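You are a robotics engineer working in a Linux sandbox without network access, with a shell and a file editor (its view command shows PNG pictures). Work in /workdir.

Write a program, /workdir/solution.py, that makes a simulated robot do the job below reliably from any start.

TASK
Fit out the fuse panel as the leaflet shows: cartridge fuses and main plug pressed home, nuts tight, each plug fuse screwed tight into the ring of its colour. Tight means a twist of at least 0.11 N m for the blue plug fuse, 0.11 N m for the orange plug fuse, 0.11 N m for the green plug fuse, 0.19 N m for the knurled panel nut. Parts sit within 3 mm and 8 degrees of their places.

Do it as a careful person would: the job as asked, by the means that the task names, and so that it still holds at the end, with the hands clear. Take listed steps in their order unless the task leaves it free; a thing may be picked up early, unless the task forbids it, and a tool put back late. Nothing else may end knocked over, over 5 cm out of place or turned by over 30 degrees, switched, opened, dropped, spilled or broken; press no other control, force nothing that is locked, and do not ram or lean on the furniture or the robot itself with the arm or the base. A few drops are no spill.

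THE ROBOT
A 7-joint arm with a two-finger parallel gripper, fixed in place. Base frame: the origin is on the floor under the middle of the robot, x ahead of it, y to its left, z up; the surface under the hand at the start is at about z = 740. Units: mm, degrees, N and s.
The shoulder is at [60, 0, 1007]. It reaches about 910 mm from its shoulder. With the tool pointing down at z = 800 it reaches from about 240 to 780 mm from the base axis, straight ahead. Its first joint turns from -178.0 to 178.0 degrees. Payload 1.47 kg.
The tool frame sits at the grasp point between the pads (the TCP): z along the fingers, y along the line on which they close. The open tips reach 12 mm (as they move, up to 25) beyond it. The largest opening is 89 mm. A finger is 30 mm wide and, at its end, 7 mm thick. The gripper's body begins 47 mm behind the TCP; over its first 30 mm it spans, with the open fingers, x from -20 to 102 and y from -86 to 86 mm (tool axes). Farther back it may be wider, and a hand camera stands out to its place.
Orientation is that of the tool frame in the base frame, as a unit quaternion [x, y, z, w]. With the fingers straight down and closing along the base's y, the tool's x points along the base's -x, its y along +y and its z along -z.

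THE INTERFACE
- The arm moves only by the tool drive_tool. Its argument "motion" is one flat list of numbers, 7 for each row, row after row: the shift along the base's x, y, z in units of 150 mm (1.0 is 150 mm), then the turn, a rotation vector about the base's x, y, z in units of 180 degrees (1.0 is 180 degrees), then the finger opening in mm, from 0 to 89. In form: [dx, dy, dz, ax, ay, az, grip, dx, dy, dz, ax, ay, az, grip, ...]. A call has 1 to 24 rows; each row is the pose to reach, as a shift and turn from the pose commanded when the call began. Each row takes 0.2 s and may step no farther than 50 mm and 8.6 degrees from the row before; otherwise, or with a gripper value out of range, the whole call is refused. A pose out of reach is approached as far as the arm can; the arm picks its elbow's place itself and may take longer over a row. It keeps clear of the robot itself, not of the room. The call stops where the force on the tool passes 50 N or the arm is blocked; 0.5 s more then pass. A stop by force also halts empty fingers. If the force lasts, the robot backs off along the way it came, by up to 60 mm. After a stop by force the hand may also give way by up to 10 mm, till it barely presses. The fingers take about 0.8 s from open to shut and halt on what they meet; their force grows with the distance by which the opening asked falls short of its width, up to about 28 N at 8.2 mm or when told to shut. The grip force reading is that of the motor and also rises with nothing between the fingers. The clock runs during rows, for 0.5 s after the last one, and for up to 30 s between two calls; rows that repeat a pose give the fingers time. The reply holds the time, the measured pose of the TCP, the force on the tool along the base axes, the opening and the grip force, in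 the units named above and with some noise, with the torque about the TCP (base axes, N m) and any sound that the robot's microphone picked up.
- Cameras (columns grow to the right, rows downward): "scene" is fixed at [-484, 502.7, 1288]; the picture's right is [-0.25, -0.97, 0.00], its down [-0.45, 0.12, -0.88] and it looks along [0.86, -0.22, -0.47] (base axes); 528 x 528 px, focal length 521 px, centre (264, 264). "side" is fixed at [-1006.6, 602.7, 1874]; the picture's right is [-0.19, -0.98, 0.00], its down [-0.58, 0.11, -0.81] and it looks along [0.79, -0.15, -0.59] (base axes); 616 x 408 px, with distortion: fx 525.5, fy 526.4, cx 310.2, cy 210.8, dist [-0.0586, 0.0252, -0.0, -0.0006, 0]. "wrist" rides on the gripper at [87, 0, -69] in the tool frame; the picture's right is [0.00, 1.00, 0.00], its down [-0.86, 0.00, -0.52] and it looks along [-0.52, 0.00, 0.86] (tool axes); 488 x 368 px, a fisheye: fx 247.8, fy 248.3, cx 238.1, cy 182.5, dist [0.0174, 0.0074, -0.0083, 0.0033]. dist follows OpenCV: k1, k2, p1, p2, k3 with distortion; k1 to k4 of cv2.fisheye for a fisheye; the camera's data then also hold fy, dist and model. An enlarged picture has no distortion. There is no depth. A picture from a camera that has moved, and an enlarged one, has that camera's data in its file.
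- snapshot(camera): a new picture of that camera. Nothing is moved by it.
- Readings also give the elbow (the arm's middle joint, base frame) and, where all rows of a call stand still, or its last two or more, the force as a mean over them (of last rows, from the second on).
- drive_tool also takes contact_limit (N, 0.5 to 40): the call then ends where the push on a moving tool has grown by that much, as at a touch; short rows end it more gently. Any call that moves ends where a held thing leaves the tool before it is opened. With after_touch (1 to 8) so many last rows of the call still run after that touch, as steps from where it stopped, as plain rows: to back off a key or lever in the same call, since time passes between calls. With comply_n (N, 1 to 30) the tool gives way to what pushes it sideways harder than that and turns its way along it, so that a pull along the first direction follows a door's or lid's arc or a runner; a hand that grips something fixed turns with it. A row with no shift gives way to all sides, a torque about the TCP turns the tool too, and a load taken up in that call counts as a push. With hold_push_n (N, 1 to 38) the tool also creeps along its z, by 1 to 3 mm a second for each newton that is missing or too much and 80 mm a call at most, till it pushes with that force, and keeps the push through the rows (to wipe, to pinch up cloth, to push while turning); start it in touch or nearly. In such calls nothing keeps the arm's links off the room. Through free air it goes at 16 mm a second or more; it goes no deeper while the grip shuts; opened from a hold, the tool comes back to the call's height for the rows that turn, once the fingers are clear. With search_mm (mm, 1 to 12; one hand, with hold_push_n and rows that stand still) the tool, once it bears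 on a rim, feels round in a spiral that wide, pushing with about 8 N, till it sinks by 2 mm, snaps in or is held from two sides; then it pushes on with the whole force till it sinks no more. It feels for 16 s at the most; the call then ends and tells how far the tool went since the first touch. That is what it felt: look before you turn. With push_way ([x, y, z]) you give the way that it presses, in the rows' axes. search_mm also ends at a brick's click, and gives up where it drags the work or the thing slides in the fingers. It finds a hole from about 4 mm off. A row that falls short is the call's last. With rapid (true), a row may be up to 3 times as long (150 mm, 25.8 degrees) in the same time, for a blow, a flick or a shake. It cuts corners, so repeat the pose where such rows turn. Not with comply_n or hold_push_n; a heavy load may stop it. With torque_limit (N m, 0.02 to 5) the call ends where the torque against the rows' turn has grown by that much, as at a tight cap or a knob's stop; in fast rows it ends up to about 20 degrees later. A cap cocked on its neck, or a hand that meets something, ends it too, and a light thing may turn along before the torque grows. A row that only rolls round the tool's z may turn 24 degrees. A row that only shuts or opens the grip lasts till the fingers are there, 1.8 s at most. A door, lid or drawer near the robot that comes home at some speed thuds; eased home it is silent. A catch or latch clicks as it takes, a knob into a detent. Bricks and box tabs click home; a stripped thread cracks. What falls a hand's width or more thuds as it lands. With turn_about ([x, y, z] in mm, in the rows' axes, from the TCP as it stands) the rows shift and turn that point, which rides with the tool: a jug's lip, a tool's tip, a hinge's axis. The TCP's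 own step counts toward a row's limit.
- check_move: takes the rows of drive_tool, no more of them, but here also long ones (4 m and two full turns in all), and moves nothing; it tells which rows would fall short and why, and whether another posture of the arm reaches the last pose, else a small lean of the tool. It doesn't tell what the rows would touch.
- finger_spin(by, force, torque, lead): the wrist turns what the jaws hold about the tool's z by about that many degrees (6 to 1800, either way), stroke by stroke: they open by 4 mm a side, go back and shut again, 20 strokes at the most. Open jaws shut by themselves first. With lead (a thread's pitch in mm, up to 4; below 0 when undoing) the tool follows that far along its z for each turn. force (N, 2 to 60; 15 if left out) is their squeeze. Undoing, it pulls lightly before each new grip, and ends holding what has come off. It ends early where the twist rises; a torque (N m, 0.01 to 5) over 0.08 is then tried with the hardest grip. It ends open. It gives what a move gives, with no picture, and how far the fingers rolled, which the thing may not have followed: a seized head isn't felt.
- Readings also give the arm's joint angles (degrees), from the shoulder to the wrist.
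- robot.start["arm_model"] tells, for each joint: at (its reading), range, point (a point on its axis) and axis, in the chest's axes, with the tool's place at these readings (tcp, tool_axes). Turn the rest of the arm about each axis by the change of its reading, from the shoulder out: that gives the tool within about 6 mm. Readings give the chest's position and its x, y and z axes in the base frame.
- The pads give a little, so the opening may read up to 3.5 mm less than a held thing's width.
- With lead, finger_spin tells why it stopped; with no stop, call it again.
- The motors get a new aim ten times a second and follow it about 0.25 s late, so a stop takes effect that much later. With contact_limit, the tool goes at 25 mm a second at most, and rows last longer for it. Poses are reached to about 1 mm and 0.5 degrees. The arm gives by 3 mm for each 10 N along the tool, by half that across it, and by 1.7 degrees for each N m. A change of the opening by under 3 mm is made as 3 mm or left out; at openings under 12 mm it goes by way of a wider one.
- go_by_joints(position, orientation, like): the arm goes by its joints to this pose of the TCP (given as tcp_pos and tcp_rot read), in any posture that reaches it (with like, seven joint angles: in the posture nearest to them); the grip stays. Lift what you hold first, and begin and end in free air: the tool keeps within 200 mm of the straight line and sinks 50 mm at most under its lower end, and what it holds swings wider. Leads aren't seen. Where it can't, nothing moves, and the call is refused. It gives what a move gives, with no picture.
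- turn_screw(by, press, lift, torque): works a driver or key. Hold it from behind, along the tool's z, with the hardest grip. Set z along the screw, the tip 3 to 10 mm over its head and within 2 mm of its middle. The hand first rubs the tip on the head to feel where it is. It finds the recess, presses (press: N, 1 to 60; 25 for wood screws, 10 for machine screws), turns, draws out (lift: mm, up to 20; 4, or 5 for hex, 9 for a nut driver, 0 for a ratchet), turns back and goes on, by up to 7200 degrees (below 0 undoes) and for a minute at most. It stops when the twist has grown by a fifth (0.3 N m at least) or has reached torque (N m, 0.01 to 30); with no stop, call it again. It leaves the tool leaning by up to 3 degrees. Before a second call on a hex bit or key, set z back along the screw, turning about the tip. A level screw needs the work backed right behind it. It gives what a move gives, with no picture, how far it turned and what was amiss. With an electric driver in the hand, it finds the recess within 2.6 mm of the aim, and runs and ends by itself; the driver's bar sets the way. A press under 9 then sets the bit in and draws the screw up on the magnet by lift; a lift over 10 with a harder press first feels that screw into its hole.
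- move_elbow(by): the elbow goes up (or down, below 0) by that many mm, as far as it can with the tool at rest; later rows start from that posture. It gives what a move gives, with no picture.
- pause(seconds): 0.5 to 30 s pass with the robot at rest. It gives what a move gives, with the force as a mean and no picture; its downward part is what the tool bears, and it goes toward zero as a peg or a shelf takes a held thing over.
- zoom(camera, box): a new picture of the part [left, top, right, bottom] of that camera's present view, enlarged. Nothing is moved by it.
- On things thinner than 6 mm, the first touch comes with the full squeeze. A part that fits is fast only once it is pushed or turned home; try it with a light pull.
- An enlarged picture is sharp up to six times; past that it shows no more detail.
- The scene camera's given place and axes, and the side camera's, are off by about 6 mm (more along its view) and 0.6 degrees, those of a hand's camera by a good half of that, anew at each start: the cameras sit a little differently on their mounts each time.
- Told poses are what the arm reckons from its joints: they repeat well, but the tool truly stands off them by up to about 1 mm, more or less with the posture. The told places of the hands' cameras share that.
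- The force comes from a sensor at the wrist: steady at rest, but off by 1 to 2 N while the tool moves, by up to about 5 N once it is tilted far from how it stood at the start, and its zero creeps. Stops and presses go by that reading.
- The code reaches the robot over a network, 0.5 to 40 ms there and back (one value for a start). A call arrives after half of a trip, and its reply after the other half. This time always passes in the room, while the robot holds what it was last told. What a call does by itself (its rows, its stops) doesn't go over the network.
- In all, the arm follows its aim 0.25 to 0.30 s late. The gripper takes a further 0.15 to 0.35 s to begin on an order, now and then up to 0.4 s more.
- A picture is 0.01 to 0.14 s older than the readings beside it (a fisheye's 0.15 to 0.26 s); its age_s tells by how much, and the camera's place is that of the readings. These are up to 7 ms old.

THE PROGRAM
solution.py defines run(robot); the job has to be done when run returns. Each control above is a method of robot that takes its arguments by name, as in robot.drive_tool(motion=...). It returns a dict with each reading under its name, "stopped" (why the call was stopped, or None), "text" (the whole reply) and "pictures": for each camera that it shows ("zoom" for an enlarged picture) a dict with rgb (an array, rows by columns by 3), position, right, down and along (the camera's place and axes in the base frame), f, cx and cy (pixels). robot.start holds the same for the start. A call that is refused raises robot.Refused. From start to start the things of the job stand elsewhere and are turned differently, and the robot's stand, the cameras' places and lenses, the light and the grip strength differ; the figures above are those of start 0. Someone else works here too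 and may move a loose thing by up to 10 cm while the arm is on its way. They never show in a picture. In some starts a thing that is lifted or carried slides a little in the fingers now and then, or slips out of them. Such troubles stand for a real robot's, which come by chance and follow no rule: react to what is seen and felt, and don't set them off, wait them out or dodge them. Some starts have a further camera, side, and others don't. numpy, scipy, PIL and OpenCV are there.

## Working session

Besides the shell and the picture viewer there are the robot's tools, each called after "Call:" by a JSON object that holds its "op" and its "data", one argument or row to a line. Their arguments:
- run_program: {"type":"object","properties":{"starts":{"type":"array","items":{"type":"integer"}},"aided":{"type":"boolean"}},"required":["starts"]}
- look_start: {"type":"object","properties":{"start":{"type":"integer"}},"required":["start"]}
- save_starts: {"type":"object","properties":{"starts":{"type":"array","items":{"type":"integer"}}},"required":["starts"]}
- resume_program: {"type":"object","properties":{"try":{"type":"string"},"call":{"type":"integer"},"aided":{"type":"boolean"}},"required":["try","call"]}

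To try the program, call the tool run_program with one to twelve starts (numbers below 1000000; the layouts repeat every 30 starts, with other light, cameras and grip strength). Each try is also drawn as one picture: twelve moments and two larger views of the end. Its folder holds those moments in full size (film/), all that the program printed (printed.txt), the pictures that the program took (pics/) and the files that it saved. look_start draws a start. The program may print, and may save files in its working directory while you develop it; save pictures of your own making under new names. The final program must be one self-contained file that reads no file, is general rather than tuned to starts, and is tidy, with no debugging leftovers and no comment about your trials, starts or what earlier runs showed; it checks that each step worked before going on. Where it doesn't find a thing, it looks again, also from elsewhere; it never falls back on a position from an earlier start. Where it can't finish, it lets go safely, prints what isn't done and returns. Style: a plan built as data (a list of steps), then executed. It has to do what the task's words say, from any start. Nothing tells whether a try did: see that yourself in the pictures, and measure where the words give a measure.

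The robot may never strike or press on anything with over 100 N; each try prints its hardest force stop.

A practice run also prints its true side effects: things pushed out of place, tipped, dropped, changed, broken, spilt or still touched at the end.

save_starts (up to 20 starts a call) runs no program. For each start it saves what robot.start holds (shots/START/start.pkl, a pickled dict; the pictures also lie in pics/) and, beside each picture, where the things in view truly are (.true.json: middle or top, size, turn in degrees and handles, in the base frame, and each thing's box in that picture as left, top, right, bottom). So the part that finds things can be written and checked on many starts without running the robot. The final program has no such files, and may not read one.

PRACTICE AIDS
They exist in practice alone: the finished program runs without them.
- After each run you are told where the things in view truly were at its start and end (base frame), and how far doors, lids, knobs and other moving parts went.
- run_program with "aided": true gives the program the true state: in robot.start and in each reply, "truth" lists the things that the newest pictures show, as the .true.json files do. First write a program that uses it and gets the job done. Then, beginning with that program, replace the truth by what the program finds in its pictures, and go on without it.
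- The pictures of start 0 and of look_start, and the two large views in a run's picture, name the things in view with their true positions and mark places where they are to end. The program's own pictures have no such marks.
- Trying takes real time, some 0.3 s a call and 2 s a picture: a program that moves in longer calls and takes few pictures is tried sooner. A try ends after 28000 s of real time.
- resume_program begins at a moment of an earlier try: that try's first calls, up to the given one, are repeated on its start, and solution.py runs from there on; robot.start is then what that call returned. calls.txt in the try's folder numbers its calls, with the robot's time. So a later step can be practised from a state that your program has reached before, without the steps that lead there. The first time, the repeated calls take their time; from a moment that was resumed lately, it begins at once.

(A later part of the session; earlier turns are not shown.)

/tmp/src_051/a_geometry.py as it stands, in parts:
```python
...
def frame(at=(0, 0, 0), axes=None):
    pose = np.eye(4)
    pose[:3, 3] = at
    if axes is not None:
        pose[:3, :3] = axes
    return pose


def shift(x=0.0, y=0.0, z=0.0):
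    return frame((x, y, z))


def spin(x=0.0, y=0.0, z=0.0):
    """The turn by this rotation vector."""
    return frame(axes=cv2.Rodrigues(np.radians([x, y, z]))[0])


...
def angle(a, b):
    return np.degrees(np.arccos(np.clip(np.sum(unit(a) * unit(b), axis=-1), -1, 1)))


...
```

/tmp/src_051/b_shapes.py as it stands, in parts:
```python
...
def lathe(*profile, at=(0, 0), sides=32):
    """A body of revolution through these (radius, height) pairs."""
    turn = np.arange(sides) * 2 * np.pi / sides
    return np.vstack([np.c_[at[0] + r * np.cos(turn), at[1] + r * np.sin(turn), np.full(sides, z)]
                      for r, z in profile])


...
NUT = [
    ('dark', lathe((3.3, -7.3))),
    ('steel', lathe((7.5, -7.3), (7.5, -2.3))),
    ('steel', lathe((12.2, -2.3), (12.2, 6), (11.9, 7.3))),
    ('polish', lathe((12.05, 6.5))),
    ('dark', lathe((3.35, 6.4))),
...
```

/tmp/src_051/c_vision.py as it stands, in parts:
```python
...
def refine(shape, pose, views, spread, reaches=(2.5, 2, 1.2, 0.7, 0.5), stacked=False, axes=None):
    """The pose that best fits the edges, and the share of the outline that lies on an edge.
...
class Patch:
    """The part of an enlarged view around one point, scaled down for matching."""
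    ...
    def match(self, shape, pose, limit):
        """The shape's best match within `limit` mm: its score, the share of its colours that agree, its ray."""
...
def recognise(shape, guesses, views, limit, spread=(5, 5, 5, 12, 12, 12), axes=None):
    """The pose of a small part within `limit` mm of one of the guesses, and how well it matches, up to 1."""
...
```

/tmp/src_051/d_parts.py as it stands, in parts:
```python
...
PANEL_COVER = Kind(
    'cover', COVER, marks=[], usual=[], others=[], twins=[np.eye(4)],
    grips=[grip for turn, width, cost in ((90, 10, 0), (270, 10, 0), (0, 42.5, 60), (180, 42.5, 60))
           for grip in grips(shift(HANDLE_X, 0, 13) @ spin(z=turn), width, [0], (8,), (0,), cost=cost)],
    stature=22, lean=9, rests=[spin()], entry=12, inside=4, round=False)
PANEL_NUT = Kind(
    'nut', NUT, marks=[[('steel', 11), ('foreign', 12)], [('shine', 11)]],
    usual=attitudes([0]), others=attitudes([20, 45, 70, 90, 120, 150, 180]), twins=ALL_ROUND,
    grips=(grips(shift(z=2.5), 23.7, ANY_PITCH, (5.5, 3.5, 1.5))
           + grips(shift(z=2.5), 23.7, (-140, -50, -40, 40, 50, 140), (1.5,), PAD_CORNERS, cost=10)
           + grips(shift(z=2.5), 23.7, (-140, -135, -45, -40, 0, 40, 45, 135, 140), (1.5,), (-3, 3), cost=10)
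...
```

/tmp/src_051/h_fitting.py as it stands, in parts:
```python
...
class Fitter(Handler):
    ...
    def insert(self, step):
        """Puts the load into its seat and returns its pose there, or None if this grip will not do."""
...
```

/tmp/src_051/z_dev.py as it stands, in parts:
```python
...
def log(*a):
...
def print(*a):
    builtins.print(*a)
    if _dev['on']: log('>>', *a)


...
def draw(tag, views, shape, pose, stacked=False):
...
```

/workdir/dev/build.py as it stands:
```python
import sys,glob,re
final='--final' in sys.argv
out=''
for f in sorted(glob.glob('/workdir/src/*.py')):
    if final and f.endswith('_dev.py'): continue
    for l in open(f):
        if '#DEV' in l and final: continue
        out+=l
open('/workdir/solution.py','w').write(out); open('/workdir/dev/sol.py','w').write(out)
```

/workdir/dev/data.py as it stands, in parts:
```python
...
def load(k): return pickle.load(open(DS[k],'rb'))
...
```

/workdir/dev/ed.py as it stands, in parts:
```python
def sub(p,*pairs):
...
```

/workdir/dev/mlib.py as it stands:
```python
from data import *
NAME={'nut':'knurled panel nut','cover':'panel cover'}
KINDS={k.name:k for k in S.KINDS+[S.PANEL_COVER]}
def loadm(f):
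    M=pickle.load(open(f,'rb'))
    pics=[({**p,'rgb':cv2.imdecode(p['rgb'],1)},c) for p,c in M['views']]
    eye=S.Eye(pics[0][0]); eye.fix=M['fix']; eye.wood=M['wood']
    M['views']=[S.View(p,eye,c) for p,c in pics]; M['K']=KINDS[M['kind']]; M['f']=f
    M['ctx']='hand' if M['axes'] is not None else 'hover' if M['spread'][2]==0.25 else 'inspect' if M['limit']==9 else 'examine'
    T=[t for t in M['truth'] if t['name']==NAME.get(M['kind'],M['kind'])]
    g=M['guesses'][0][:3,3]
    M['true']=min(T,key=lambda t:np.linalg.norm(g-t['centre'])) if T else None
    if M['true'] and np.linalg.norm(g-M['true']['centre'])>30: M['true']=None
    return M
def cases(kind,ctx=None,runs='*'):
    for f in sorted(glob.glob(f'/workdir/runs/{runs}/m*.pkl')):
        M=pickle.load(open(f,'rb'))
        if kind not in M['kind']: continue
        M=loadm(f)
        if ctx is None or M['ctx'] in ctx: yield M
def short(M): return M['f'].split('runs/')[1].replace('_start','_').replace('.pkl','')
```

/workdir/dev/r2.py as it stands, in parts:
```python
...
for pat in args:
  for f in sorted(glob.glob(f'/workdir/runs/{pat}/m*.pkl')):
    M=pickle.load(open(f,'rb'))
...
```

```bash
cd /workdir; ls runs/052_start126 | grep -E "^d.*_(502|506|510|524|579|751|755)_" ; sed -n 200,390p src/c_vision.py
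```

```text
d044_502_nut.jpg
d045_506_nut.jpg
d046_510_nut.jpg
d047_524_nut.jpg
d048_524_nut.jpg
d049_524_panel.jpg
d052_579_panel.jpg
d053_579_nut.jpg
d083_751_nut.jpg
d084_755_nut.jpg
    if not stacked:
        return shape
    level = carry(inverse(pose), view.pose[:3, 3])[2]
    return sorted(shape, key=lambda piece: -abs(level - piece[1][:, 2].mean()) - (piece[0] != 'dark') * 3)


def sample(image, pixels):
    return map_coordinates(image, [pixels[..., 1], pixels[..., 0]], order=1)


def outline_points(view, shape, pose):
    """Points along the visible outline of each piece, with their outward normals in the picture."""
    outlines = [view.project(carry(pose, points)) for _, points in shape]
    labels, seen = paint(outlines, view.size), view.seen()
    for number, ((look, points), outline) in enumerate(zip(shape, outlines), 1):
        if look is None:
            continue
        hull = cv2.convexHull(outline.astype(np.float32), returnPoints=False)[:, 0]
        loop = np.r_[hull, hull[0]]
        run = np.r_[0, np.cumsum(np.linalg.norm(np.diff(outline[loop], axis=0), axis=1))]
        steps = np.linspace(0, run[-1], int(np.clip(run[-1] / 4, 12, 150)), endpoint=False)
        model, ahead = (np.stack([np.interp(steps + d, run, points[loop, k]) for k in range(3)], 1)
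                        for d in (0.1, 0.2))
        pixels = view.project(carry(pose, model))
        normals = unit(view.project(carry(pose, ahead)) - pixels)[:, ::-1] * (1, -1)
        inside = np.all((pixels > 5) & (pixels < np.array(view.size[::-1]) - 6), axis=1)
        model, pixels, normals = model[inside], pixels[inside], normals[inside]
        inner, outer = (labels[tuple(np.round(pixels + d * normals).astype(int).T[::-1])] for d in (-1.5, 2.5))
        alike = pieces_of(shape, look) & (look not in SHADES)
        keep = (inner == number) & (outer < number) & ~alike[outer] & (sample(seen, pixels) > 0.99)
        if keep.any():
            yield look, model[keep], pixels[keep], normals[keep]


def edge_marks(view, shape, pose, reach):
    """Pairs the shape's outline with the picture's edges that lie within `reach` mm of it."""
    span = max(1.5, reach * view.pixels_per_mm(pose[:3, 3]))
    offsets = np.arange(-np.ceil(span) - 3, np.ceil(span) + 3.1, 0.5)
    rows = [np.zeros((0, 8))]
    for look, model, pixels, normals in outline_points(view, shape, pose):
        line = pixels[:, None] + normals[:, None] * offsets[:, None]
        colour = np.sqrt(np.stack([sample(view.smooth[..., k], line) for k in range(3)], -1) + 6)
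        drop = (colour[:, 4:-6] - colour[:, 6:-4])
        if look in SHADES:
            strength = SHADES[look] * drop.sum(2) / np.sqrt(3)
        else:
            member = sample(view.look(look), line)
            gate = np.maximum(ramp(member[:, :-10] - member[:, 10:], 0.1, 0.5), FAINT.get(look, 0))
            strength = np.linalg.norm(drop, axis=2) * gate
        peak = np.argmax(strength[:, 1:-1], axis=1) + 1
        before, top, after = (strength[np.arange(len(peak)), peak + k] for k in (-1, 0, 1))
        offset = offsets[5 + peak] + 0.25 * (before - after) / np.minimum(before - 2 * top + after, -1e-6)
        weight = ramp(top, 0.12, 0.4) * (top >= np.maximum(before, after))
        offset = np.where(weight > 0, offset, 0)
        rows.append(np.c_[model, pixels + normals * offset[:, None], normals, weight])
    return np.vstack(rows)


def misses(view, pose, marks):
    return np.sum((view.project(carry(pose, marks[:, :3])) - marks[:, 3:5]) * marks[:, 5:7], axis=1)


def adjust(shape, place, views, spread, reaches, stacked=False):
    """Finds the values x, each within about its spread, for which place(x) fits the views' edges."""
    x, spread = np.zeros(len(spread)), np.array(spread, float)
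    for reach in reaches:
        pose = place(x)
        marks = [edge_marks(view, ordered(shape, pose, view, stacked), pose, reach) for view in views]
        trust = np.concatenate([m[:, 7] for m in marks])
        slack = np.concatenate([np.full(len(m), max(0.5, reach * view.pixels_per_mm(pose[:3, 3]) / 3))
                                for view, m in zip(views, marks)])

        def errors(values):
            trial = place(values)
            return np.concatenate([misses(view, trial, m) for view, m in zip(views, marks)]) / slack

        slope = np.stack([errors(x + 0.01 * step) for step in np.eye(len(x))], 1)
        error = errors(x)
        slope = (slope - error[:, None]) / 0.01
        change = np.zeros(len(x))
        for _ in range(4):
            weight = trust / (1 + (error + slope @ change) ** 2) / 4
            normal = slope.T @ (slope * weight[:, None]) + np.diag(spread ** -2)
            change = -np.linalg.solve(normal, slope.T @ (weight * error) + x / spread ** 2)
        x = x + change
    hits = (trust > 0.2) & (np.abs(error + slope @ change) < 2)
    return place(x), hits.mean() if len(hits) >= 20 else 0.0


def refine(shape, pose, views, spread, reaches=(2.5, 2, 1.2, 0.7, 0.5), stacked=False, axes=None):
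    """The pose that best fits the edges, and the share of the outline that lies on an edge.

    The spread is that of a shift and a turn in `axes` (the base's if left out). In a single view a small
    part may also seem 2 % larger or smaller than it is, so that its size says little of its distance.
    """
    pivot = frame(pose[:3, 3], None if axes is None else axes[:3, :3])

    def place(x):
        return pivot @ nudge(x[:6]) @ inverse(pivot) @ pose @ frame(axes=np.eye(3) * (1 + x[6] / 100))

    found, fit = adjust(shape, place, views, (*spread, 2 if stacked and len(views) == 1 else 0.001), reaches, stacked)
    return frame(found[:3, 3], unit(found[:3, :3])), fit


def calibrate(eye, shape, pose, views):
    """Corrects the hand camera's told place so that a known shape fits all views at once."""
    def place(x):
        eye.fix = nudge(x[6:])
        return pose @ nudge(x[:6])

    spread = (15, 15, 0.15, 0.05, 0.05, 5, 5, 5, 6, 0.5, 0.5, 0.5)
    return adjust(shape, place, views, spread, (9, 7, 5, 3, 2, 1.2, 0.8, 0.8))


def grain(image, faint):
    """The direction of the edge at each pixel, as the cosine and sine of twice its angle; 0 where there is none."""
    across, down = (np.atleast_3d(cv2.Sobel(image, cv2.CV_32F, *order)) / 8 for order in ((1, 0), (0, 1)))
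    total = np.sum(across ** 2 + down ** 2, axis=2) + faint ** 2
    return np.sum(across ** 2 - down ** 2, axis=2) / total, np.sum(2 * across * down, axis=2) / total


def correlate(image, stencil):
    return cv2.filter2D(image, -1, stencil.astype(np.float32), borderType=cv2.BORDER_CONSTANT)


class Patch:
    """The part of an enlarged view around one point, scaled down for matching."""

    RESOLUTION, HALF = 1.3, 70

    def __init__(self, view, point):
        self.view, self.scale = view, self.RESOLUTION / view.pixels_per_mm(point)
        self.offset = self.HALF - view.project(point) * self.scale
        self.seen, self.maps = self.lay(view.seen()), {}
        inner = cv2.erode(self.seen, np.ones((3, 3)))
        self.grain = [part * inner for part in grain(self.lay(np.sqrt(view.smooth + 6)), 0.3)]

    def lay(self, image):
        soft = cv2.GaussianBlur(image, (0, 0), 0.4 / self.scale)
        return cv2.warpAffine(soft, np.c_[np.eye(2) * self.scale, self.offset], (2 * self.HALF + 1,) * 2)

    def look(self, name):
        if name not in self.maps:
            self.maps[name] = (2 * self.lay(self.view.look(name)) - 1) * self.seen
        return self.maps[name]

    def match(self, shape, pose, limit):
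        """The shape's best match within `limit` mm: its score, the share of its colours that agree, its ray."""
        shape = ordered(shape, pose, self.view, True)
        middle = self.view.project(pose[:3, 3])
        outlines = [(self.view.project(carry(pose, points)) - middle) * self.scale for _, points in shape]
        reach = int(np.abs(np.vstack(outlines)).max() + 4)
        labels = paint([outline + reach for outline in outlines], (2 * reach + 1,) * 2)
        colours = area = 0
        for name, stencil in stencils(shape, labels, 2):
            colours = colours + correlate(self.look(name), stencil)
            area = area + correlate(self.seen, np.abs(stencil))
        drawing = np.dstack([labels == number for number in range(len(shape) + 1)]).astype(np.float32)
        lines = grain(cv2.GaussianBlur(drawing, (0, 0), 0.7), 0.3)
        score = colours + 3 * sum(correlate(seen, drawn) for seen, drawn in zip(self.grain, lines))
        rows, columns = np.indices(score.shape)
        x, y = middle * self.scale + self.offset
        score[np.hypot(columns - x, rows - y) > max(0.75, limit * self.RESOLUTION)] = -1e9
        at = np.unravel_index(np.argmax(score), score.shape)
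        return score[at], colours[at] / max(area[at], 100), self.view.ray((at[::-1] - self.offset) / self.scale)


def meet(origins, rays, guess):
    """The point nearest to these rays; the guess settles what they leave open."""
    across = [np.eye(3) - np.outer(ray, ray) for ray in rays]
    return np.linalg.solve(sum(across) + 2e-3 * np.eye(3),
                           sum(a @ origin for a, origin in zip(across, origins)) + 2e-3 * guess)


def recognise(shape, guesses, views, limit, spread=(5, 5, 5, 12, 12, 12), axes=None):
    """The pose of a small part within `limit` mm of one of the guesses, and how well it matches, up to 1."""
    point = guesses[0][:3, 3]
    patches = [Patch(view, point) for view in views]
    origins = [view.pose[:3, 3] for view in views]
    rough = []
    for guess in guesses:
        scores, _, rays = zip(*[patch.match(shape, guess, limit) for patch in patches])
        rough.append((sum(scores), frame(meet(origins, rays, point), guess[:3, :3])))
    fine = []
    for pose in guesses[:1] + [pose for _, pose in sorted(rough, key=lambda entry: -entry[0])[:12]]:
        if len(fine) >= 5 and max(quality for *_, quality in fine) > 0.7:
            break
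        pose, fit = refine(shape, pose, views, spread, (3, 2.5, 2, 1.2, 0.7, 0.5), True, axes)
        scores, shares, _ = zip(*[patch.match(shape, pose, 0.8) for patch in patches])
        colours = np.mean(shares) + 1.5 * max(0, fit - 0.5)  # a good outline makes up for colours lost in glare
        fine.append((max(sum(scores) + 300, 1) * fit ** 2, pose, fit * ramp(colours, -0.05, 0.2)))
```

```bash
cd /workdir; sed -n 390,395p src/c_vision.py; python3 dev/tile.py 2 600 runs/052_start126/d045_506_nut.jpg runs/052_start126/d047_524_nut.jpg runs/052_start126/d053_579_nut.jpg runs/052_start126/d084_755_nut.jpg; cat > /tmp/n1.py <<'E'
import sys; sys.path.insert(0,'/workdir/dev')
from mlib import *
for n in ('044','045','046','047','053','083','084'):
    M=loadm(f'/workdir/runs/052_start126/m{n}.pkl'); g=M['guesses'][0]
    out=[]
    for t in (0,180):
        p,q=S.recognise(M['shape'] if len(M['shape'])==5 else S.NUT,[S.frame(g[:3,3],(g@S.spin(x=t))[:3,:3])],M['views'],M['limit'],M['spread'],M['axes'])
        out.append(f'{t}: q {q:.2f} z {p[2,3]-740:.1f} tilt {S.angle(p[:3,2],S.UP):.0f}')
    print(n,M['ctx'],len(M['views']),out)
E
python3 /tmp/n1.py
```

```text
        fine.append((max(sum(scores) + 300, 1) * fit ** 2, pose, fit * ramp(colours, -0.05, 0.2)))
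    return max(fine, key=lambda entry: entry[0])[1:]
044 examine 1 ['0: q 0.91 z 3.8 tilt 2', '180: q 0.90 z 6.4 tilt 179']
045 examine 2 ['0: q 0.86 z 2.6 tilt 1', '180: q 0.90 z 6.8 tilt 180']
046 hover 1 ['0: q 0.85 z 4.1 tilt 0', '180: q 0.90 z 4.5 tilt 180']
047 hand 1 ['0: q 0.54 z 76.8 tilt 4', '180: q 0.80 z 78.8 tilt 179']
053 inspect 2 ['0: q 0.80 z 38.9 tilt 2', '180: q 0.90 z 42.8 tilt 179']
083 examine 1 ['0: q 0.87 z 3.1 tilt 2', '180: q 0.89 z 5.7 tilt 179']
084 examine 2 ['0: q 0.83 z 2.3 tilt 2', '180: q 0.88 z 6.4 tilt 180']
```

View /workdir/pics/t.png

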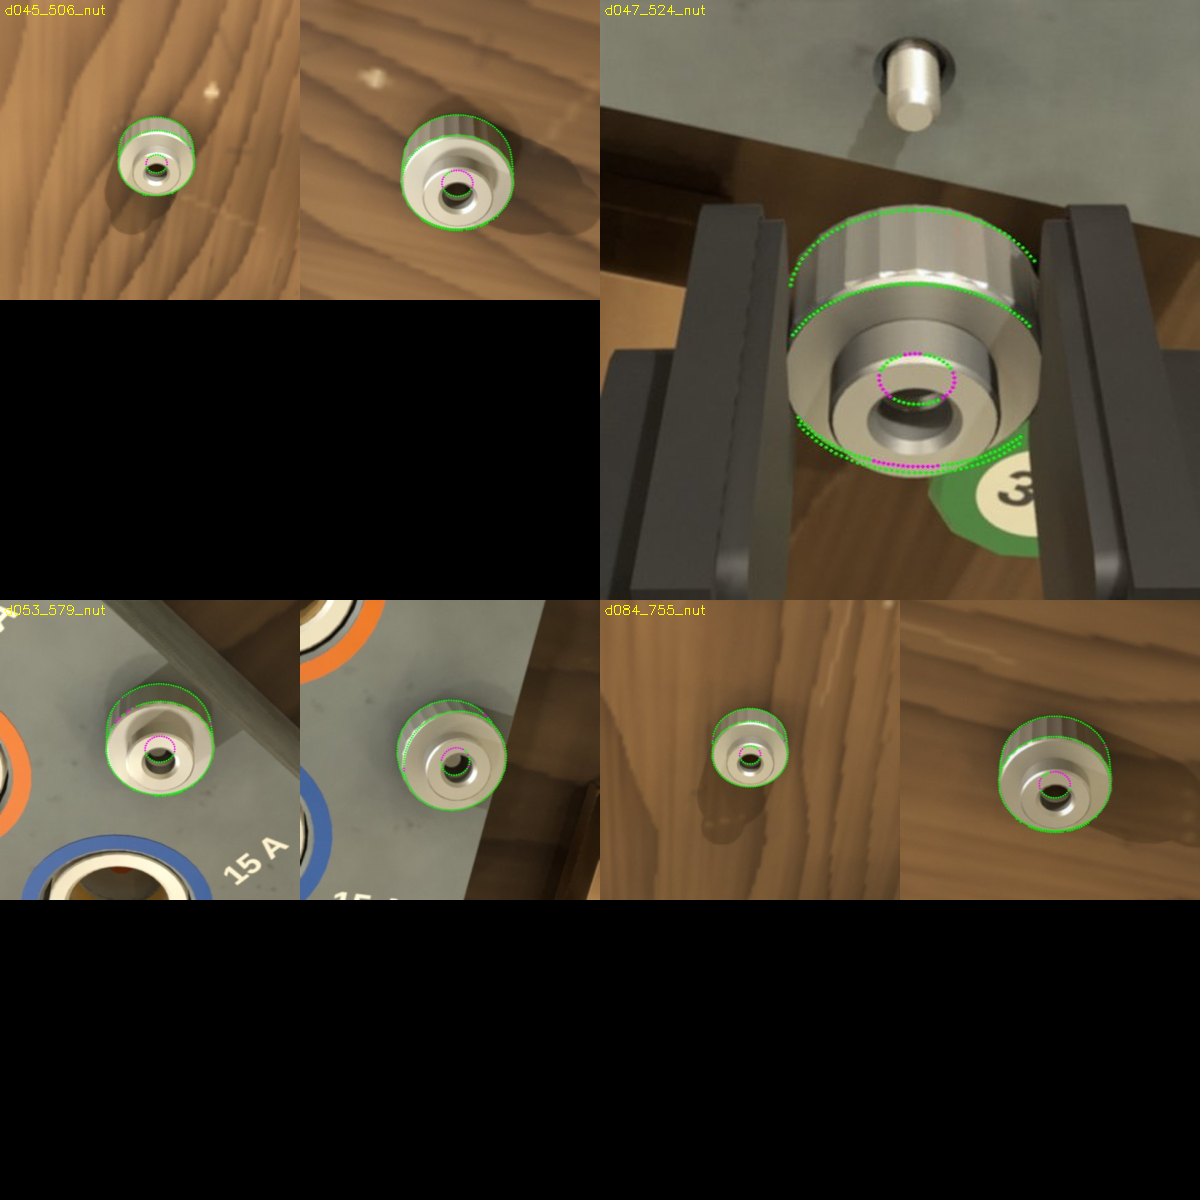

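```bash
cd /workdir; cat > /tmp/n2.py <<'E'
import sys; sys.path.insert(0,'/workdir/dev')
from mlib import *
import itertools
NUT2=S.NUT+[('polish',S.lathe((7.35,-6.7))),('polish',S.lathe((12.05,-1.6)))]
def rank(shape,pose,M):
    views=M['views']; patches=[S.Patch(v,pose[:3,3]) for v in views]
    pose,fit=S.refine(shape,pose,views,M['spread'],(2,1.2,.7,.5),True,M['axes'])
    sc=sum(p.match(shape,pose,.8)[0] for p in patches)
    return sc,fit,pose[2,3]-740
out=[]
files=[f for pat in sys.argv[2:] for f in sorted(glob.glob(f'/workdir/runs/{pat}/m*.pkl')) if glob.glob(f.replace('/m','/d')[:-4]+'_*nut.jpg')]
for f in files:
    M=loadm(f)
    if M['kind']!='nut' or M['ctx']=='hover' or (M['ctx']=='examine' and len(M['views'])<2) or M['limit']>24: continue
    p,q=S.recognise(M['shape'],M['guesses'][:3],M['views'],M['limit'],M['spread'],M['axes'])
    t=S.angle(p[:3,2],S.UP)
    if q<.45: continue
    fl=p@S.shift(z=5)@S.spin(x=180)
    out.append((short(M),M['ctx'],t,q,[rank(s,x,M) for s in (S.NUT,NUT2) for x in (p,fl)]))
pickle.dump(out,open(sys.argv[1],'wb'))
E
(time python3 /tmp/n2.py /tmp/a.pkl '052*') 2>&1 | grep real & (time python3 /tmp/n2.py /tmp/b.pkl '051*' '048*' '050*') 2>&1 | grep real; wait
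cat > /tmp/n3.py <<'E'
import pickle,sys,numpy as np
R=[r for f in sys.argv[1:] for r in pickle.load(open(f,'rb'))]
for ctx in ('examine','hand','inspect'):
    rows=[]
    for name,c,t,q,r in R:
        if c!=ctx: continue
        v=[max(s+300,1)*f*f for s,f,z in r]
        rows.append((v[1]/v[0],v[3]/v[2],name,t,q,r))
    rows.sort(key=lambda x:-x[1]); print(ctx,len(rows))
    for a,b,name,t,q,r in rows:
        if b>.8 or a>.85: print(f'  {name} t{t:.0f} q{q:.2f} old {a:.2f} new {b:.2f}',' '.join(f'{s:.0f}/{f:.2f}/{z:.0f}' for s,f,z in r))
E
python3 /tmp/n3.py /tmp/a.pkl /tmp/b.pkl | head -120
```

```text
real	1m7.248s
real	1m14.385s
examine 121
  052_126/m031 t3 q0.75 old 1.28 new 1.27 3077/0.75/3 2940/0.87/7 3084/0.75/3 3432/0.81/7
  052_126/m030 t3 q0.74 old 1.24 new 1.21 3080/0.76/3 2940/0.87/7 3086/0.76/3 3424/0.80/7
  052_126/m114 t1 q0.84 old 1.13 new 1.14 3037/0.84/3 3063/0.89/7 3037/0.84/3 3574/0.84/7
  052_126/m230 t1 q0.87 old 1.06 new 1.07 2861/0.86/3 2908/0.88/7 2861/0.86/3 3430/0.82/7
  052_126/m045 t1 q0.86 old 1.15 new 1.04 3081/0.84/3 3063/0.90/7 3081/0.84/3 3550/0.80/7
  052_126/m084 t2 q0.84 old 1.12 new 1.01 3041/0.84/2 3072/0.88/6 3041/0.84/2 3546/0.78/7
  052_126/m299 t1 q0.86 old 1.02 new 1.01 3021/0.85/3 3035/0.86/7 3021/0.85/3 3492/0.80/7
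  052_126/m321 t1 q0.87 old 1.02 new 1.00 3054/0.87/3 3052/0.88/7 3054/0.87/3 3533/0.82/7
  052_126/m244 t1 q0.87 old 1.03 new 1.00 3051/0.86/3 3051/0.88/7 3051/0.86/3 3506/0.81/7
  052_126/m162 t2 q0.79 old 1.00 new 0.97 3062/0.78/2 3052/0.78/6 3062/0.78/2 3597/0.72/7
  052_126/m176 t1 q0.87 old 1.04 new 0.95 3003/0.86/3 3017/0.88/7 3003/0.86/3 3505/0.78/7
  052_126/m285 t1 q0.79 old 1.00 new 0.94 2634/0.79/3 2593/0.80/7 2634/0.79/3 3127/0.71/7
  052_126/m198 t1 q0.85 old 1.04 new 0.93 3041/0.85/3 3050/0.87/7 3041/0.85/3 3545/0.77/7
hand 149
  052_126/m152 t4 q0.59 old 5.25 new 2.90 884/0.24/35 1062/0.50/35 884/0.24/35 1076/0.37/37
  052_126/m061 t3 q0.54 old 2.01 new 2.11 1098/0.51/80 1115/0.71/82 1098/0.51/80 1282/0.69/82
  048_87/m045 t90 q0.65 old 1.06 new 1.99 505/0.73/40 459/0.78/39 464/0.55/39 459/0.78/39
  052_126/m233 t3 q0.54 old 2.41 new 1.95 1097/0.51/79 1114/0.78/81 1097/0.51/79 1290/0.67/81
  052_126/m165 t5 q0.50 old 1.75 new 1.81 1061/0.53/80 1076/0.69/81 1061/0.53/80 1240/0.67/82
  052_126/m302 t4 q0.53 old 1.85 new 1.79 1082/0.52/79 1095/0.71/80 1082/0.52/79 1279/0.66/81
  052_126/m232 t3 q0.52 old 1.89 new 1.71 1154/0.54/76 1166/0.74/80 1154/0.54/76 1334/0.67/81
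  052_126/m087 t4 q0.54 old 1.73 new 1.71 1055/0.54/80 1046/0.72/81 1055/0.54/80 1209/0.67/82
  052_126/m048 t5 q0.56 old 1.63 new 1.70 1067/0.55/79 1048/0.70/81 1067/0.55/79 1217/0.68/81
  052_126/m301 t3 q0.51 old 1.77 new 1.70 1141/0.53/76 1159/0.69/80 1141/0.53/76 1353/0.64/80
  052_126/m201 t5 q0.56 old 1.51 new 1.68 1054/0.56/80 1062/0.69/81 1054/0.56/80 1239/0.69/82
  052_126/m200 t3 q0.56 old 1.58 new 1.66 1106/0.55/78 1114/0.69/81 1106/0.55/78 1277/0.67/81
  052_126/m103 t4 q0.57 old 1.68 new 1.66 1154/0.55/78 1170/0.71/81 1154/0.55/78 1330/0.67/81
  052_126/m187 t4 q0.55 old 1.57 new 1.63 1107/0.54/81 1092/0.68/83 1107/0.54/81 1243/0.66/83
  052_126/m310 t4 q0.55 old 1.78 new 1.61 1137/0.54/77 1140/0.72/81 1137/0.54/77 1306/0.65/81
  052_126/m102 t4 q0.56 old 1.67 new 1.56 1173/0.56/77 1195/0.72/81 1173/0.56/77 1371/0.65/81
  052_126/m116 t3 q0.55 old 1.52 new 1.56 1104/0.53/78 1074/0.66/81 1104/0.53/78 1269/0.62/81
  052_126/m164 t3 q0.51 old 1.68 new 1.56 1137/0.52/77 1121/0.68/81 1137/0.52/77 1308/0.61/81
  052_126/m141 t4 q0.58 old 1.60 new 1.54 1165/0.56/78 1180/0.70/82 1165/0.56/78 1339/0.65/82
  052_126/m247 t4 q0.55 old 1.94 new 1.54 1130/0.52/77 1138/0.73/80 1130/0.52/77 1282/0.62/81
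  052_126/m117 t5 q0.55 old 1.64 new 1.54 1073/0.54/80 1051/0.69/81 1073/0.54/80 1222/0.63/82
  052_126/m047 t4 q0.54 old 1.60 new 1.52 1110/0.55/77 1081/0.71/81 1110/0.55/77 1264/0.65/81
  052_126/m246 t3 q0.53 old 1.76 new 1.51 1143/0.54/76 1128/0.72/80 1143/0.54/76 1303/0.63/80
  052_126/m324 t3 q0.56 old 1.67 new 1.51 1079/0.56/73 1083/0.72/77 1079/0.56/73 1218/0.65/77
  052_126/m287 t3 q0.55 old 1.86 new 1.50 1157/0.55/76 1167/0.74/80 1157/0.55/76 1354/0.63/80
  052_126/m060 t3 q0.56 old 1.68 new 1.50 1176/0.57/77 1187/0.73/81 1176/0.57/77 1368/0.65/81
  052_126/m149 t3 q0.57 old 1.61 new 1.49 1157/0.57/77 1161/0.73/81 1157/0.57/77 1334/0.66/81
  052_126/m186 t2 q0.57 old 1.61 new 1.48 1162/0.55/78 1134/0.70/82 1162/0.55/78 1306/0.64/82
  052_126/m148 t3 q0.57 old 1.44 new 1.47 1193/0.59/76 1177/0.71/80 1193/0.59/76 1362/0.67/80
  052_126/m086 t3 q0.55 old 1.70 new 1.41 1163/0.55/77 1128/0.73/81 1163/0.55/77 1313/0.63/81
  052_126/m323 t3 q0.55 old 1.62 new 1.39 1095/0.57/73 1087/0.73/77 1095/0.57/73 1262/0.64/77
  052_126/m309 t4 q0.56 old 1.66 new 1.38 1150/0.55/77 1163/0.71/81 1150/0.55/77 1319/0.62/81
  052_126/m288 t3 q0.56 old 1.79 new 1.36 1161/0.56/76 1152/0.76/80 1161/0.56/76 1312/0.63/80
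  052_126/m209 t4 q0.58 old 1.45 new 1.36 1169/0.59/79 1163/0.71/82 1169/0.59/79 1359/0.64/82
  052_126/m217 t2 q0.58 old 1.42 new 1.33 1163/0.58/78 1108/0.70/82 1163/0.58/78 1308/0.64/82
  052_126/m216 t2 q0.60 old 1.35 new 1.29 1184/0.60/77 1149/0.70/81 1184/0.60/77 1339/0.64/81
  052_126/m095 t2 q0.61 old 1.38 new 1.28 1180/0.58/77 1134/0.70/81 1180/0.58/77 1305/0.63/81
  052_126/m179 t4 q0.59 old 1.32 new 1.26 1184/0.60/76 1166/0.69/80 1184/0.60/76 1357/0.63/81
  052_126/m133 t2 q0.59 old 1.34 new 1.23 1167/0.59/77 1155/0.69/81 1167/0.59/77 1319/0.62/81
  052_126/m208 t4 q0.56 old 1.43 new 1.23 1188/0.59/78 1176/0.70/82 1188/0.59/78 1362/0.61/82
  052_126/m140 t3 q0.56 old 1.48 new 1.22 1198/0.58/77 1202/0.71/81 1198/0.58/77 1393/0.60/81
  052_126/m132 t2 q0.60 old 1.40 new 1.20 1164/0.61/77 1151/0.72/81 1164/0.61/77 1301/0.63/81
  052_126/m094 t2 q0.59 old 1.32 new 1.20 1186/0.60/77 1148/0.70/81 1186/0.60/77 1313/0.63/81
  052_126/m178 t4 q0.58 old 1.42 new 1.19 1197/0.60/76 1164/0.73/80 1197/0.60/76 1357/0.63/80
  052_126/m069 t3 q0.59 old 1.45 new 1.17 1153/0.58/79 1113/0.71/82 1153/0.58/79 1295/0.60/82
  052_126/m313 t5 q0.59 old 1.87 new 1.16 892/0.38/34 1040/0.50/35 892/0.38/34 1070/0.39/37
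  052_126/m190 t14 q0.61 old 1.98 new 1.14 874/0.42/36 1044/0.55/36 874/0.42/36 1049/0.42/39
  052_126/m331 t2 q0.62 old 1.25 new 1.13 1207/0.63/77 1192/0.71/82 1207/0.63/77 1379/0.64/82
  052_126/m125 t2 q0.61 old 1.18 new 1.11 1180/0.61/77 1132/0.68/80 1180/0.61/77 1316/0.62/81
  052_126/m068 t2 q0.60 old 1.39 new 1.05 1176/0.59/77 1135/0.71/81 1176/0.59/77 1332/0.58/82
  052_126/m124 t2 q0.60 old 1.26 new 1.04 1194/0.62/76 1164/0.70/80 1194/0.62/76 1332/0.60/80
  052_126/m189 t0 q0.54 old 1.28 new 0.77 898/0.56/35 930/0.63/39 898/0.56/35 1022/0.47/39
  052_126/m151 t8 q0.55 old 0.96 new 0.77 918/0.54/33 990/0.52/38 918/0.54/33 1057/0.45/38
  051_114/m050 t13 q0.98 old 0.91 new 0.75 1289/0.94/33 1258/0.91/36 1289/0.94/33 1309/0.81/37
  052_126/m236 t10 q0.54 old 1.39 new 0.71 861/0.48/33 901/0.55/36 861/0.48/33 953/0.39/38
  052_126/m312 t2 q0.51 old 0.97 new 0.68 899/0.50/34 975/0.48/38 899/0.50/34 1032/0.39/38
  052_126/m072 t17 q0.61 old 0.99 new 0.67 986/0.52/34 1093/0.50/36 986/0.52/34 1128/0.41/39
  052_126/m105 t1 q0.51 old 1.52 new 0.66 871/0.52/35 897/0.63/39 871/0.52/35 990/0.40/40
  052_126/m220 t3 q0.62 old 1.16 new 0.65 782/0.63/36 1215/0.57/37 782/0.63/36 1119/0.44/38
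  052_126/m106 t9 q0.58 old 1.09 new 0.64 898/0.57/34 943/0.58/37 898/0.57/34 1017/0.43/39
  052_127/m036 t13 q0.93 old 0.97 new 0.64 1030/0.91/32 964/0.92/35 1030/0.91/32 1027/0.72/36
  048_86/m011 t2 q0.74 old 1.25 new 0.63 1265/0.72/36 1103/0.86/40 1264/0.72/36 1145/0.60/41
  052_126/m168 t9 q0.57 old 1.07 new 0.62 911/0.53/34 947/0.54/37 911/0.53/34 1031/0.40/39
  048_87/m073 t1 q0.88 old 0.95 new 0.61 1260/0.85/36 1197/0.84/39 1260/0.85/36 1268/0.66/40
  052_126/m250 t9 q0.60 old 1.16 new 0.61 892/0.51/34 1018/0.52/35 892/0.51/34 1021/0.38/37
  052_126/m290 t2 q0.57 old 1.11 new 0.57 861/0.53/33 876/0.55/37 861/0.53/33 983/0.38/37
  052_121/m025 t2 q0.80 old 1.21 new 0.50 1310/0.79/36 1132/0.92/40 1310/0.79/36 1177/0.58/41
  052_126/m071 t13 q0.53 old 1.18 new 0.48 961/0.60/35 995/0.64/39 961/0.60/35 1096/0.39/39
  052_126/m291 t3 q0.52 old 0.91 new 0.48 878/0.54/33 882/0.51/37 878/0.54/33 1048/0.35/36
inspect 67
  052_126/m146 t1 q0.75 old 1.51 new 1.29 2575/0.75/39 2749/0.89/43 2575/0.75/39 3013/0.79/44
  052_126/m329 t2 q0.76 old 1.40 new 1.20 2628/0.76/39 2756/0.88/43 2628/0.76/39 3014/0.78/44
  052_126/m184 t2 q0.79 old 1.34 new 1.17 2590/0.78/39 2767/0.88/43 2590/0.78/39 2980/0.80/44
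  052_126/m130 t1 q0.76 old 1.18 new 1.14 2579/0.75/40 2755/0.79/44 2579/0.75/40 3026/0.74/44
  052_126/m100 t1 q0.78 old 1.35 new 1.13 2572/0.77/40 2712/0.87/44 2572/0.77/40 2939/0.77/44
  052_126/m058 t2 q0.78 old 1.31 new 1.13 2612/0.78/39 2763/0.87/43 2613/0.78/39 3017/0.78/44
  052_126/m214 t2 q0.80 old 1.30 new 1.12 2573/0.80/40 2746/0.89/43 2573/0.80/40 2998/0.79/44
  052_126/m206 t2 q0.79 old 1.29 new 1.12 2571/0.79/40 2743/0.87/43 2571/0.79/40 2979/0.78/44
  052_126/m307 t2 q0.81 old 1.26 new 1.10 2589/0.82/39 2777/0.89/43 2589/0.82/39 3029/0.80/44
  052_126/m066 t2 q0.81 old 1.31 new 1.08 2598/0.80/39 2766/0.89/43 2598/0.80/39 3050/0.77/43
  052_126/m053 t2 q0.80 old 1.34 new 1.06 2614/0.80/39 2782/0.90/43 2614/0.80/39 3023/0.77/43
  052_126/m138 t2 q0.81 old 1.25 new 1.04 2597/0.81/39 2765/0.88/43 2597/0.81/39 3053/0.77/44
  052_126/m122 t2 q0.82 old 1.14 new 1.00 2609/0.79/40 2756/0.82/44 2609/0.79/40 2992/0.74/44
  052_126/m092 t2 q0.80 old 1.17 new 1.00 2629/0.81/40 2765/0.86/44 2629/0.81/40 2974/0.77/44
```

```bash
cd /workdir; cat > /tmp/n2.py <<'E'
import sys; sys.path.insert(0,'/workdir/dev')
from mlib import *
NUT2=S.NUT+[('polish',S.lathe((7.35,-6.7))),('polish',S.lathe((12.05,-1.6)))]
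def rank(pose,M):
    views=M['views']
    pose,fit=S.refine(S.NUT,pose,views,(2,2,2,3,3,3),stacked=True)
    sc=sum(S.Patch(v,pose[:3,3]).match(NUT2,pose,.8)[0] for v in views)
    return sc,fit,pose[2,3]-740
out=[]
files=[f for pat in sys.argv[2:] for f in sorted(glob.glob(f'/workdir/runs/{pat}/m*.pkl')) if glob.glob(f.replace('/m','/d')[:-4]+'_*nut.jpg')]
for f in files:
    M=loadm(f)
    if M['kind']!='nut' or len(M['views'])<2: continue
    p,q=S.recognise(M['shape'],M['guesses'][:2],M['views'],M['limit'],M['spread'],M['axes'])
    t=S.angle(p[:3,2],S.UP)
    if q<.4 or 35<t<145: continue
    fl=p@S.shift(z=5)@S.spin(x=180)
    if t>90: p,fl=fl,p
    out.append((short(M),M['ctx'],t,q,[rank(x,M) for x in (p,fl)]))
pickle.dump(out,open(sys.argv[1],'wb'))
E
(time python3 /tmp/n2.py /tmp/a.pkl '052*' '04[1-3]*' '02[6-9]*') 2>&1 | grep real & (time python3 /tmp/n2.py /tmp/b.pkl '05[01]*' '048*' '03*' '040*') 2>&1 | grep real; wait
cat > /tmp/n3.py <<'E'
import pickle,sys,numpy as np
R=[r for f in sys.argv[1:] for r in pickle.load(open(f,'rb'))]
for ctx in ('examine','inspect'):
    rows=sorted([(r[1][0]/r[0][0],name,t,q,r) for name,c,t,q,r in R if c==ctx],key=lambda x:-x[0]); print(ctx,len(rows),np.percentile([r[0] for r in rows],[0,25,50,75]).round(2))
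    for a,name,t,q,r in rows[:45]:
        if a>.95: print(f'  {name} t{t:.0f} q{q:.2f} ratio {a:.2f}',' '.join(f'{s:.0f}/{f:.2f}/{z:.0f}' for s,f,z in r))
E
python3 /tmp/n3.py /tmp/a.pkl /tmp/b.pkl
```

```text
real	2m0.048s
real	2m36.530s
examine 302 [0.77 0.85 0.87 0.9 ]
  052_126/m230 t1 q0.87 ratio 1.21 2860/0.86/3 3470/0.88/7
  052_126/m114 t1 q0.84 ratio 1.20 3048/0.85/3 3651/0.90/7
  052_126/m299 t1 q0.86 ratio 1.19 3009/0.85/3 3586/0.87/7
  052_126/m198 t1 q0.85 ratio 1.19 3013/0.83/3 3584/0.88/7
  052_126/m084 t2 q0.84 ratio 1.19 3047/0.84/2 3618/0.88/6
  052_126/m176 t1 q0.87 ratio 1.18 3011/0.86/3 3556/0.86/7
  052_126/m162 t2 q0.79 ratio 1.18 3055/0.78/2 3606/0.79/6
  052_126/m321 t1 q0.87 ratio 1.18 3037/0.87/3 3583/0.87/7
  052_126/m285 t1 q0.79 ratio 1.18 2647/0.78/3 3122/0.80/7
  052_126/m244 t1 q0.87 ratio 1.17 3053/0.86/3 3585/0.88/7
  052_126/m045 t1 q0.86 ratio 1.17 3094/0.85/3 3607/0.91/7
  052_126/m030 t3 q0.74 ratio 1.13 3065/0.74/3 3476/0.87/7
  052_126/m031 t3 q0.74 ratio 1.13 3065/0.74/3 3476/0.87/7
  033_37/m009 t28 q0.47 ratio 0.96 2453/0.48/10 2348/0.54/14
  033_37/m010 t28 q0.47 ratio 0.96 2453/0.48/10 2348/0.54/14
inspect 219 [0.8  0.84 0.85 0.86]
  052_126/m214 t2 q0.80 ratio 1.19 2562/0.80/40 3038/0.88/43
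  052_126/m206 t2 q0.79 ratio 1.18 2562/0.80/40 3017/0.88/43
  052_126/m184 t2 q0.79 ratio 1.18 2589/0.78/39 3049/0.89/43
  052_126/m307 t2 q0.81 ratio 1.18 2600/0.81/39 3061/0.89/43
  052_126/m100 t1 q0.78 ratio 1.18 2576/0.79/40 3027/0.88/44
  052_126/m146 t1 q0.75 ratio 1.17 2593/0.75/39 3044/0.87/43
  052_126/m130 t1 q0.76 ratio 1.17 2577/0.76/40 3024/0.80/44
  052_126/m092 t2 q0.80 ratio 1.17 2585/0.81/40 3030/0.86/44
  052_126/m066 t2 q0.81 ratio 1.17 2607/0.79/39 3054/0.89/43
  052_126/m329 t2 q0.76 ratio 1.17 2623/0.76/39 3065/0.88/43
  052_126/m138 t2 q0.81 ratio 1.17 2587/0.80/39 3018/0.88/43
  052_126/m053 t2 q0.80 ratio 1.16 2629/0.79/39 3060/0.89/43
  052_126/m058 t2 q0.78 ratio 1.16 2614/0.79/39 3040/0.87/43
  052_126/m122 t2 q0.82 ratio 1.16 2597/0.80/40 3013/0.83/44
```

```bash
cd /workdir; cat > /tmp/e1.py <<'E'
import sys; sys.path.insert(0,'/workdir/dev')
from ed import sub
sub('b', "MAIN_PLUG = [", "NUT_UNDERSIDE = [('polish', lathe((7.35, -6.7))), ('polish', lathe((12.05, -1.6)))]\nMAIN_PLUG = [")
sub('g', "def measure(kind, shape,", '''def which_way_up(nut, views):
    """A standing nut has nearly the same outline either way up; only the lines of its collar tell which it is."""
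    rivals = [refine(NUT, guess, views, (2, 2, 2, 3, 3, 3), stacked=True)[0]
              for guess in (nut, nut @ shift(z=5) @ spin(x=180))]
    scores = [sum(Patch(view, rival[:3, 3]).match(NUT + NUT_UNDERSIDE, rival, 0.8)[0] for view in views)
              for rival in rivals]
    log('  way up', scores[1] / scores[0])  #DEV
    return nut if scores[0] >= scores[1] else rivals[1]


def measure(kind, shape,''')
sub('g', "    draw(kind.name, views, shape, pose, kind is not PANEL_COVER)  #DEV\n    return pose, quality", "    if kind is PANEL_NUT and len(views) > 1 and abs(pose[2, 2]) > 0.85:\n        pose = which_way_up(pose, views)\n    draw(kind.name, views, shape, pose, kind is not PANEL_COVER)  #DEV\n    return pose, quality")
E
python3 /tmp/e1.py; sed -n 72,145p src/z_dev.py | cut -c1-260; awk '$0 ~ / 49[0-9]\.| 50[0-2]\./' runs/052_start126/calls.txt | cut -c1-140
```

```text
    _dev.update(on=True, log=open('log.txt', 'w'), trace=open('trace.txt', 'w'), arm=fitter.arm, t0=time.time())
    call = fitter.arm.call

    def spy(control, **kw):
        r = call(control, **kw)
        if 'truth' in r and r.get('pictures'): _dev['truth'] = r['truth']
        if control in ('zoom', 'snapshot'):
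            p = list(r['pictures'].values())[0]; a = fitter.arm
            builtins.print('    pic', control, 'cam-reading', np.array(p['position']) - (a.pose @ fitter.camera.mount)[:3, 3], file=_dev['trace'], flush=True)
        return r
    fitter.arm.call = spy
    drops = json.load(open('/workdir/dev/drops.json')).get(','.join(f'{v:.0f}' for v in fitter.arm.robot.start['tcp_pos']), []) if os.path.exists('/workdir/dev/drops.json') else []
    plan = json.load(open('/workdir/dev/drops.json')).get('*', {})
    rng = np.random.default_rng(int(fitter.arm.robot.start['pictures']['wrist']['rgb'].sum()) + plan.get('seed', 0))
    drops += [[title, rng.uniform(a, b)] for title, a, b in plan.get('drops', [])]
    if 'pick' in plan: drops += plan['pick'][int(os.getcwd().split('start')[-1].split('/')[0]) % len(plan['pick'])] if 'start' in os.getcwd() else plan['pick'][int(rng.integers(len(plan['pick'])))]
    if 'only' in plan: steps = [s for s in steps if s.title in plan['only']]
    if plan.get('resume'):
        attempt = fitter.attempt; fitter.attempt = lambda step, again: attempt(step, True)
    if 'board' in plan:
        begin = fitter.begin
        def spy_begin():
            begin(); x, y, yaw = plan['board']; fitter.bench.things['board'] = (BOARD, shift(x, y, BENCH) @ spin(z=yaw))
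        fitter.begin = spy_begin
    if 'fail' in plan:
        feel_in = fitter.feel_in
        def spy_feel(step, goal):
            if plan['fail'].get(step.title, 0) > 0:
                plan['fail'][step.title] -= 1; return False
            return feel_in(step, goal)
        fitter.feel_in = spy_feel
    if 'push' in plan:
        choose_push, options, state = fitter.choose_push, fitter.push_options, dict(n=0)
        def spy_choose(kind, pose, cost, onward, terrain):
            if not drops and state['n'] < len(plan['push']) and kind is not PANEL_COVER:
                state['rub'] = plan['push'][state['n']]; state['n'] += 1; log('FORCED PUSH, true cost', cost); cost = np.inf
            else: state['rub'] = None
            return choose_push(kind, pose, cost, onward, terrain)
        def spy_options(kind, pose, start, touches, *more):
            if state['rub'] is not None: touches = touches._replace(costs=touches.costs + 1e7 * (touches.presses != state['rub']))
            return options(kind, pose, start, touches, *more)
        fitter.choose_push, fitter.push_options = spy_choose, spy_options
    if 'attempts' in plan: fitter.ATTEMPTS = plan['attempts']
    log('drops', drops, os.getcwd())
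    insert, travel, now = fitter.insert, fitter.travel, {}

    def spy_insert(step):
        now['title'] = step.title
        return insert(step)

    def spy_travel(goal, rest=1):
        title, arm = now.pop('title', None), fitter.arm
        hit = [d for d in drops if d[0] == title]
        if not hit: return travel(goal, rest)
        if len(hit[0]) > 2:
            drops.remove(hit[0]); x, y, z, yaw = hit[0][1:]; load = fitter.load
            at = fitter.bench.panel @ shift(x, y, z) @ spin(z=yaw) @ inverse(shift(*PLAN[[s.title for s in PLAN].index(title)].seat[:3, 3])) @ PLAN[[s.title for s in PLAN].index(title)].seat
            tool = load.kind.nearest(goal @ load.held, at) @ inverse(load.held)
            travel(shift(z=20) @ tool); arm.reach(tool, 3, contact_limit=3); arm.rest()
            log('TEST DROP', report(fitter, load.kind, arm.pose @ load.held))
            arm.fingers(arm.width + 6); arm.reach(shift(z=25) @ arm.pose); arm.fingers(0)
            raise Trouble('test drop')
        drops.remove(hit[0]); arm.raise_elbow(); rows = fitter.route(goal)
        run = np.r_[0, np.cumsum([apart(a, b) for a, b in zip(rows, rows[1:])])]
        left = [np.hypot(*(r - goal)[:2, 3]) for r in rows]; hit[0][1] = min(hit[0][1], left[0] - 1)
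        n = next(i for i, d in enumerate(left) if d <= hit[0][1])
        share = (left[n - 1] - hit[0][1]) / max(left[n - 1] - left[n], 1e-6) if n else 1
        part = line(rows[n - 1], rows[n], 2) if n else [rows[0]]
        arm.drive(rows[:n] + [part[min(len(part) - 1, int(share * len(part)))]] * 2)
        log('TEST DROP', report(fitter, fitter.load.kind, arm.pose @ fitter.load.held))
        arm.fingers(arm.width + 12); arm.fingers(0)
        raise Trouble('test drop')
    fitter.insert, fitter.travel = spy_insert, spy_travel
    return steps
304 490.1 s drive_tool
305 492.5 s drive_tool
306 493.9 s drive_tool
307 495.3 s drive_tool
308 495.4 s zoom
309 499.1 s drive_tool
310 499.1 s zoom
311 499.1 s snapshot
312 502.5 s drive_tool
313 502.5 s zoom
```

```bash
cd /workdir; echo '{"*":{"only":["cover","nut 2"],"resume":true,"attempts":5}}' > dev/drops.json; python3 dev/build.py; grep -h "examine nut" runs/0*/log.txt | awk '$NF>150' | head; head -20 runs/047_start87/log.txt | cut -c1-140
```

```text
647/743 examine nut 0.94 at [-232.1 -233.5    7.3] tilt 1.6 err [-0.5  0.6  0.3] t0
650/747 examine nut 0.91 at [-232.  -233.3    7.5] tilt 0.6 err [-0.3  0.7  0.5] t0
941/1338 examine nut 0.88 at [-354.6 -106.3    7.7] tilt 0.1 err [-0.5  0.   0.7] t0
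944/1343 examine nut 0.88 at [-354.7 -106.4    7.2] tilt 0.6 err [-0.6  0.   0.2] t0
990/1397 examine nut 0.86 at [-352.3  -25.1    9.7] tilt 1.3 err [0.1 1.5 2.7] t0
994/1402 examine nut 0.87 at [-352.1  -25.1    9.9] tilt 0.6 err [0.2 1.4 2.9] t0
222/282 examine nut 0.84 at [-261.5  125.2    6.8] tilt 1.0 err [-0.7  0.  -0.2] t0
228/289 examine nut 0.91 at [-261.2  125.2    7.2] tilt 0.6 err [-0.5 -0.1  0.2] t0
267/333 examine nut 0.98 at [-339.4  -92.4    7.8] tilt 1.5 err [-0.5 -0.4  0.8] t0
270/336 examine nut 0.95 at [-339.2  -92.3    7.4] tilt 1.1 err [-0.3 -0.4  0.4] t0
1141/0 drops [] /workdir/runs/047_start87
1141/1 >> (0, 0, 150) it found no way there; nothing moved
1141/2 >> (0, 0, 300) it found no way there; nothing moved
1141/4 >> (0, -100, 0) it found no way there; nothing moved
1141/5 >> (0, -100, 200) it found no way there; nothing moved
1141/6 >> (-150, 0, 0) it found no way there; nothing moved
1141/7 >> (150, 0, 0) it found no way there; nothing moved
1141/9 >> (-150, 0, 150) it found no way there; nothing moved
1141/10 >> (150, 0, 150) it found no way there; nothing moved
```

Call:
{"op": "resume_program", "data": {
  "try": "052_start126",
  "call": 311
}}

```text
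start 126: the program ran to its end; ended at 644 s after 76 calls; force stops 0; side effects: none; picture: runs/053_start126/film.png
truly, at the start (base frame, mm): panel cover middle [419.0, 154.0, 751.0], turned 129.0 degrees; cartridge fuse middle [284.0, 383.0, 761.0], turned -45.0 degrees; cartridge fuse middle [317.0, 416.0, 761.0], turned -45.0 degrees; knurled panel nut middle [229.0, 453.0, 747.0], turned 155.0 degrees; knurled panel nut middle [436.0, 553.0, 747.0], turned 28.0 degrees; blue plug fuse middle [632.0, -97.0, 758.0], turned -2.0 degrees; orange plug fuse middle [763.0, -5.0, 758.0], turned -81.0 degrees; green plug fuse middle [705.0, 163.0, 758.0], turned 40.0 degrees; blue plug fuse middle [529.0, -47.0, 758.0], turned 145.0 degrees; main plug middle [464.0, 508.0, 758.0], turned 71.0 degrees; drilled fuse block middle [658.0, 49.0, 751.0], turned -45.0 degrees
truly, at the end (base frame, mm): panel cover middle [534.0, 280.0, 785.0], turned -45.0 degrees; cartridge fuse middle [484.0, 366.0, 763.0], turned -45.0 degrees; cartridge fuse middle [447.0, 329.0, 763.0], turned 135.0 degrees; knurled panel nut middle [437.0, 376.0, 784.0], turned 172.0 degrees; knurled panel nut middle [158.0, 508.0, 747.0], turned -46.0 degrees; blue plug fuse middle [632.0, -97.0, 758.0], turned -2.0 degrees; orange plug fuse middle [763.0, -5.0, 758.0], turned -81.0 degrees; green plug fuse middle [705.0, 163.0, 758.0], turned 40.0 degrees; blue plug fuse middle [529.0, -47.0, 758.0], turned 145.0 degrees; main plug middle [464.0, 508.0, 758.0], turned 71.0 degrees; drilled fuse block middle [658.0, 49.0, 751.0], turned -45.0 degrees; fuse panel middle [534.0, 279.0, 763.0], turned -45.0 degrees
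truly, parts that move: green mailer right inner wall turns from 90 (shut) to 0 (open) degrees: -0 at the start, -0 to -0 on the way, -0 at the end; green mailer right wall top turns from 90 (shut) to 0 (open) degrees: -0 at the start, -0 to -0 on the way, -0 at the end; green mailer right outer wall turns from 90 (shut) to 0 (open) degrees: -0 at the start, -0 to -0 on the way, -0 at the end; green mailer right front ear turns from 90 (shut) to 0 (open) degrees: -0 at the start, -0 to -0 on the way, -0 at the end
cover: the panel is not to be seen
cover: the panel is not to be seen
cover: the panel is not to be seen
cover: the panel is not to be seen
cover: the panel is not to be seen
while clearing the hand: there is no clear way
not done: cover, nut 2
```

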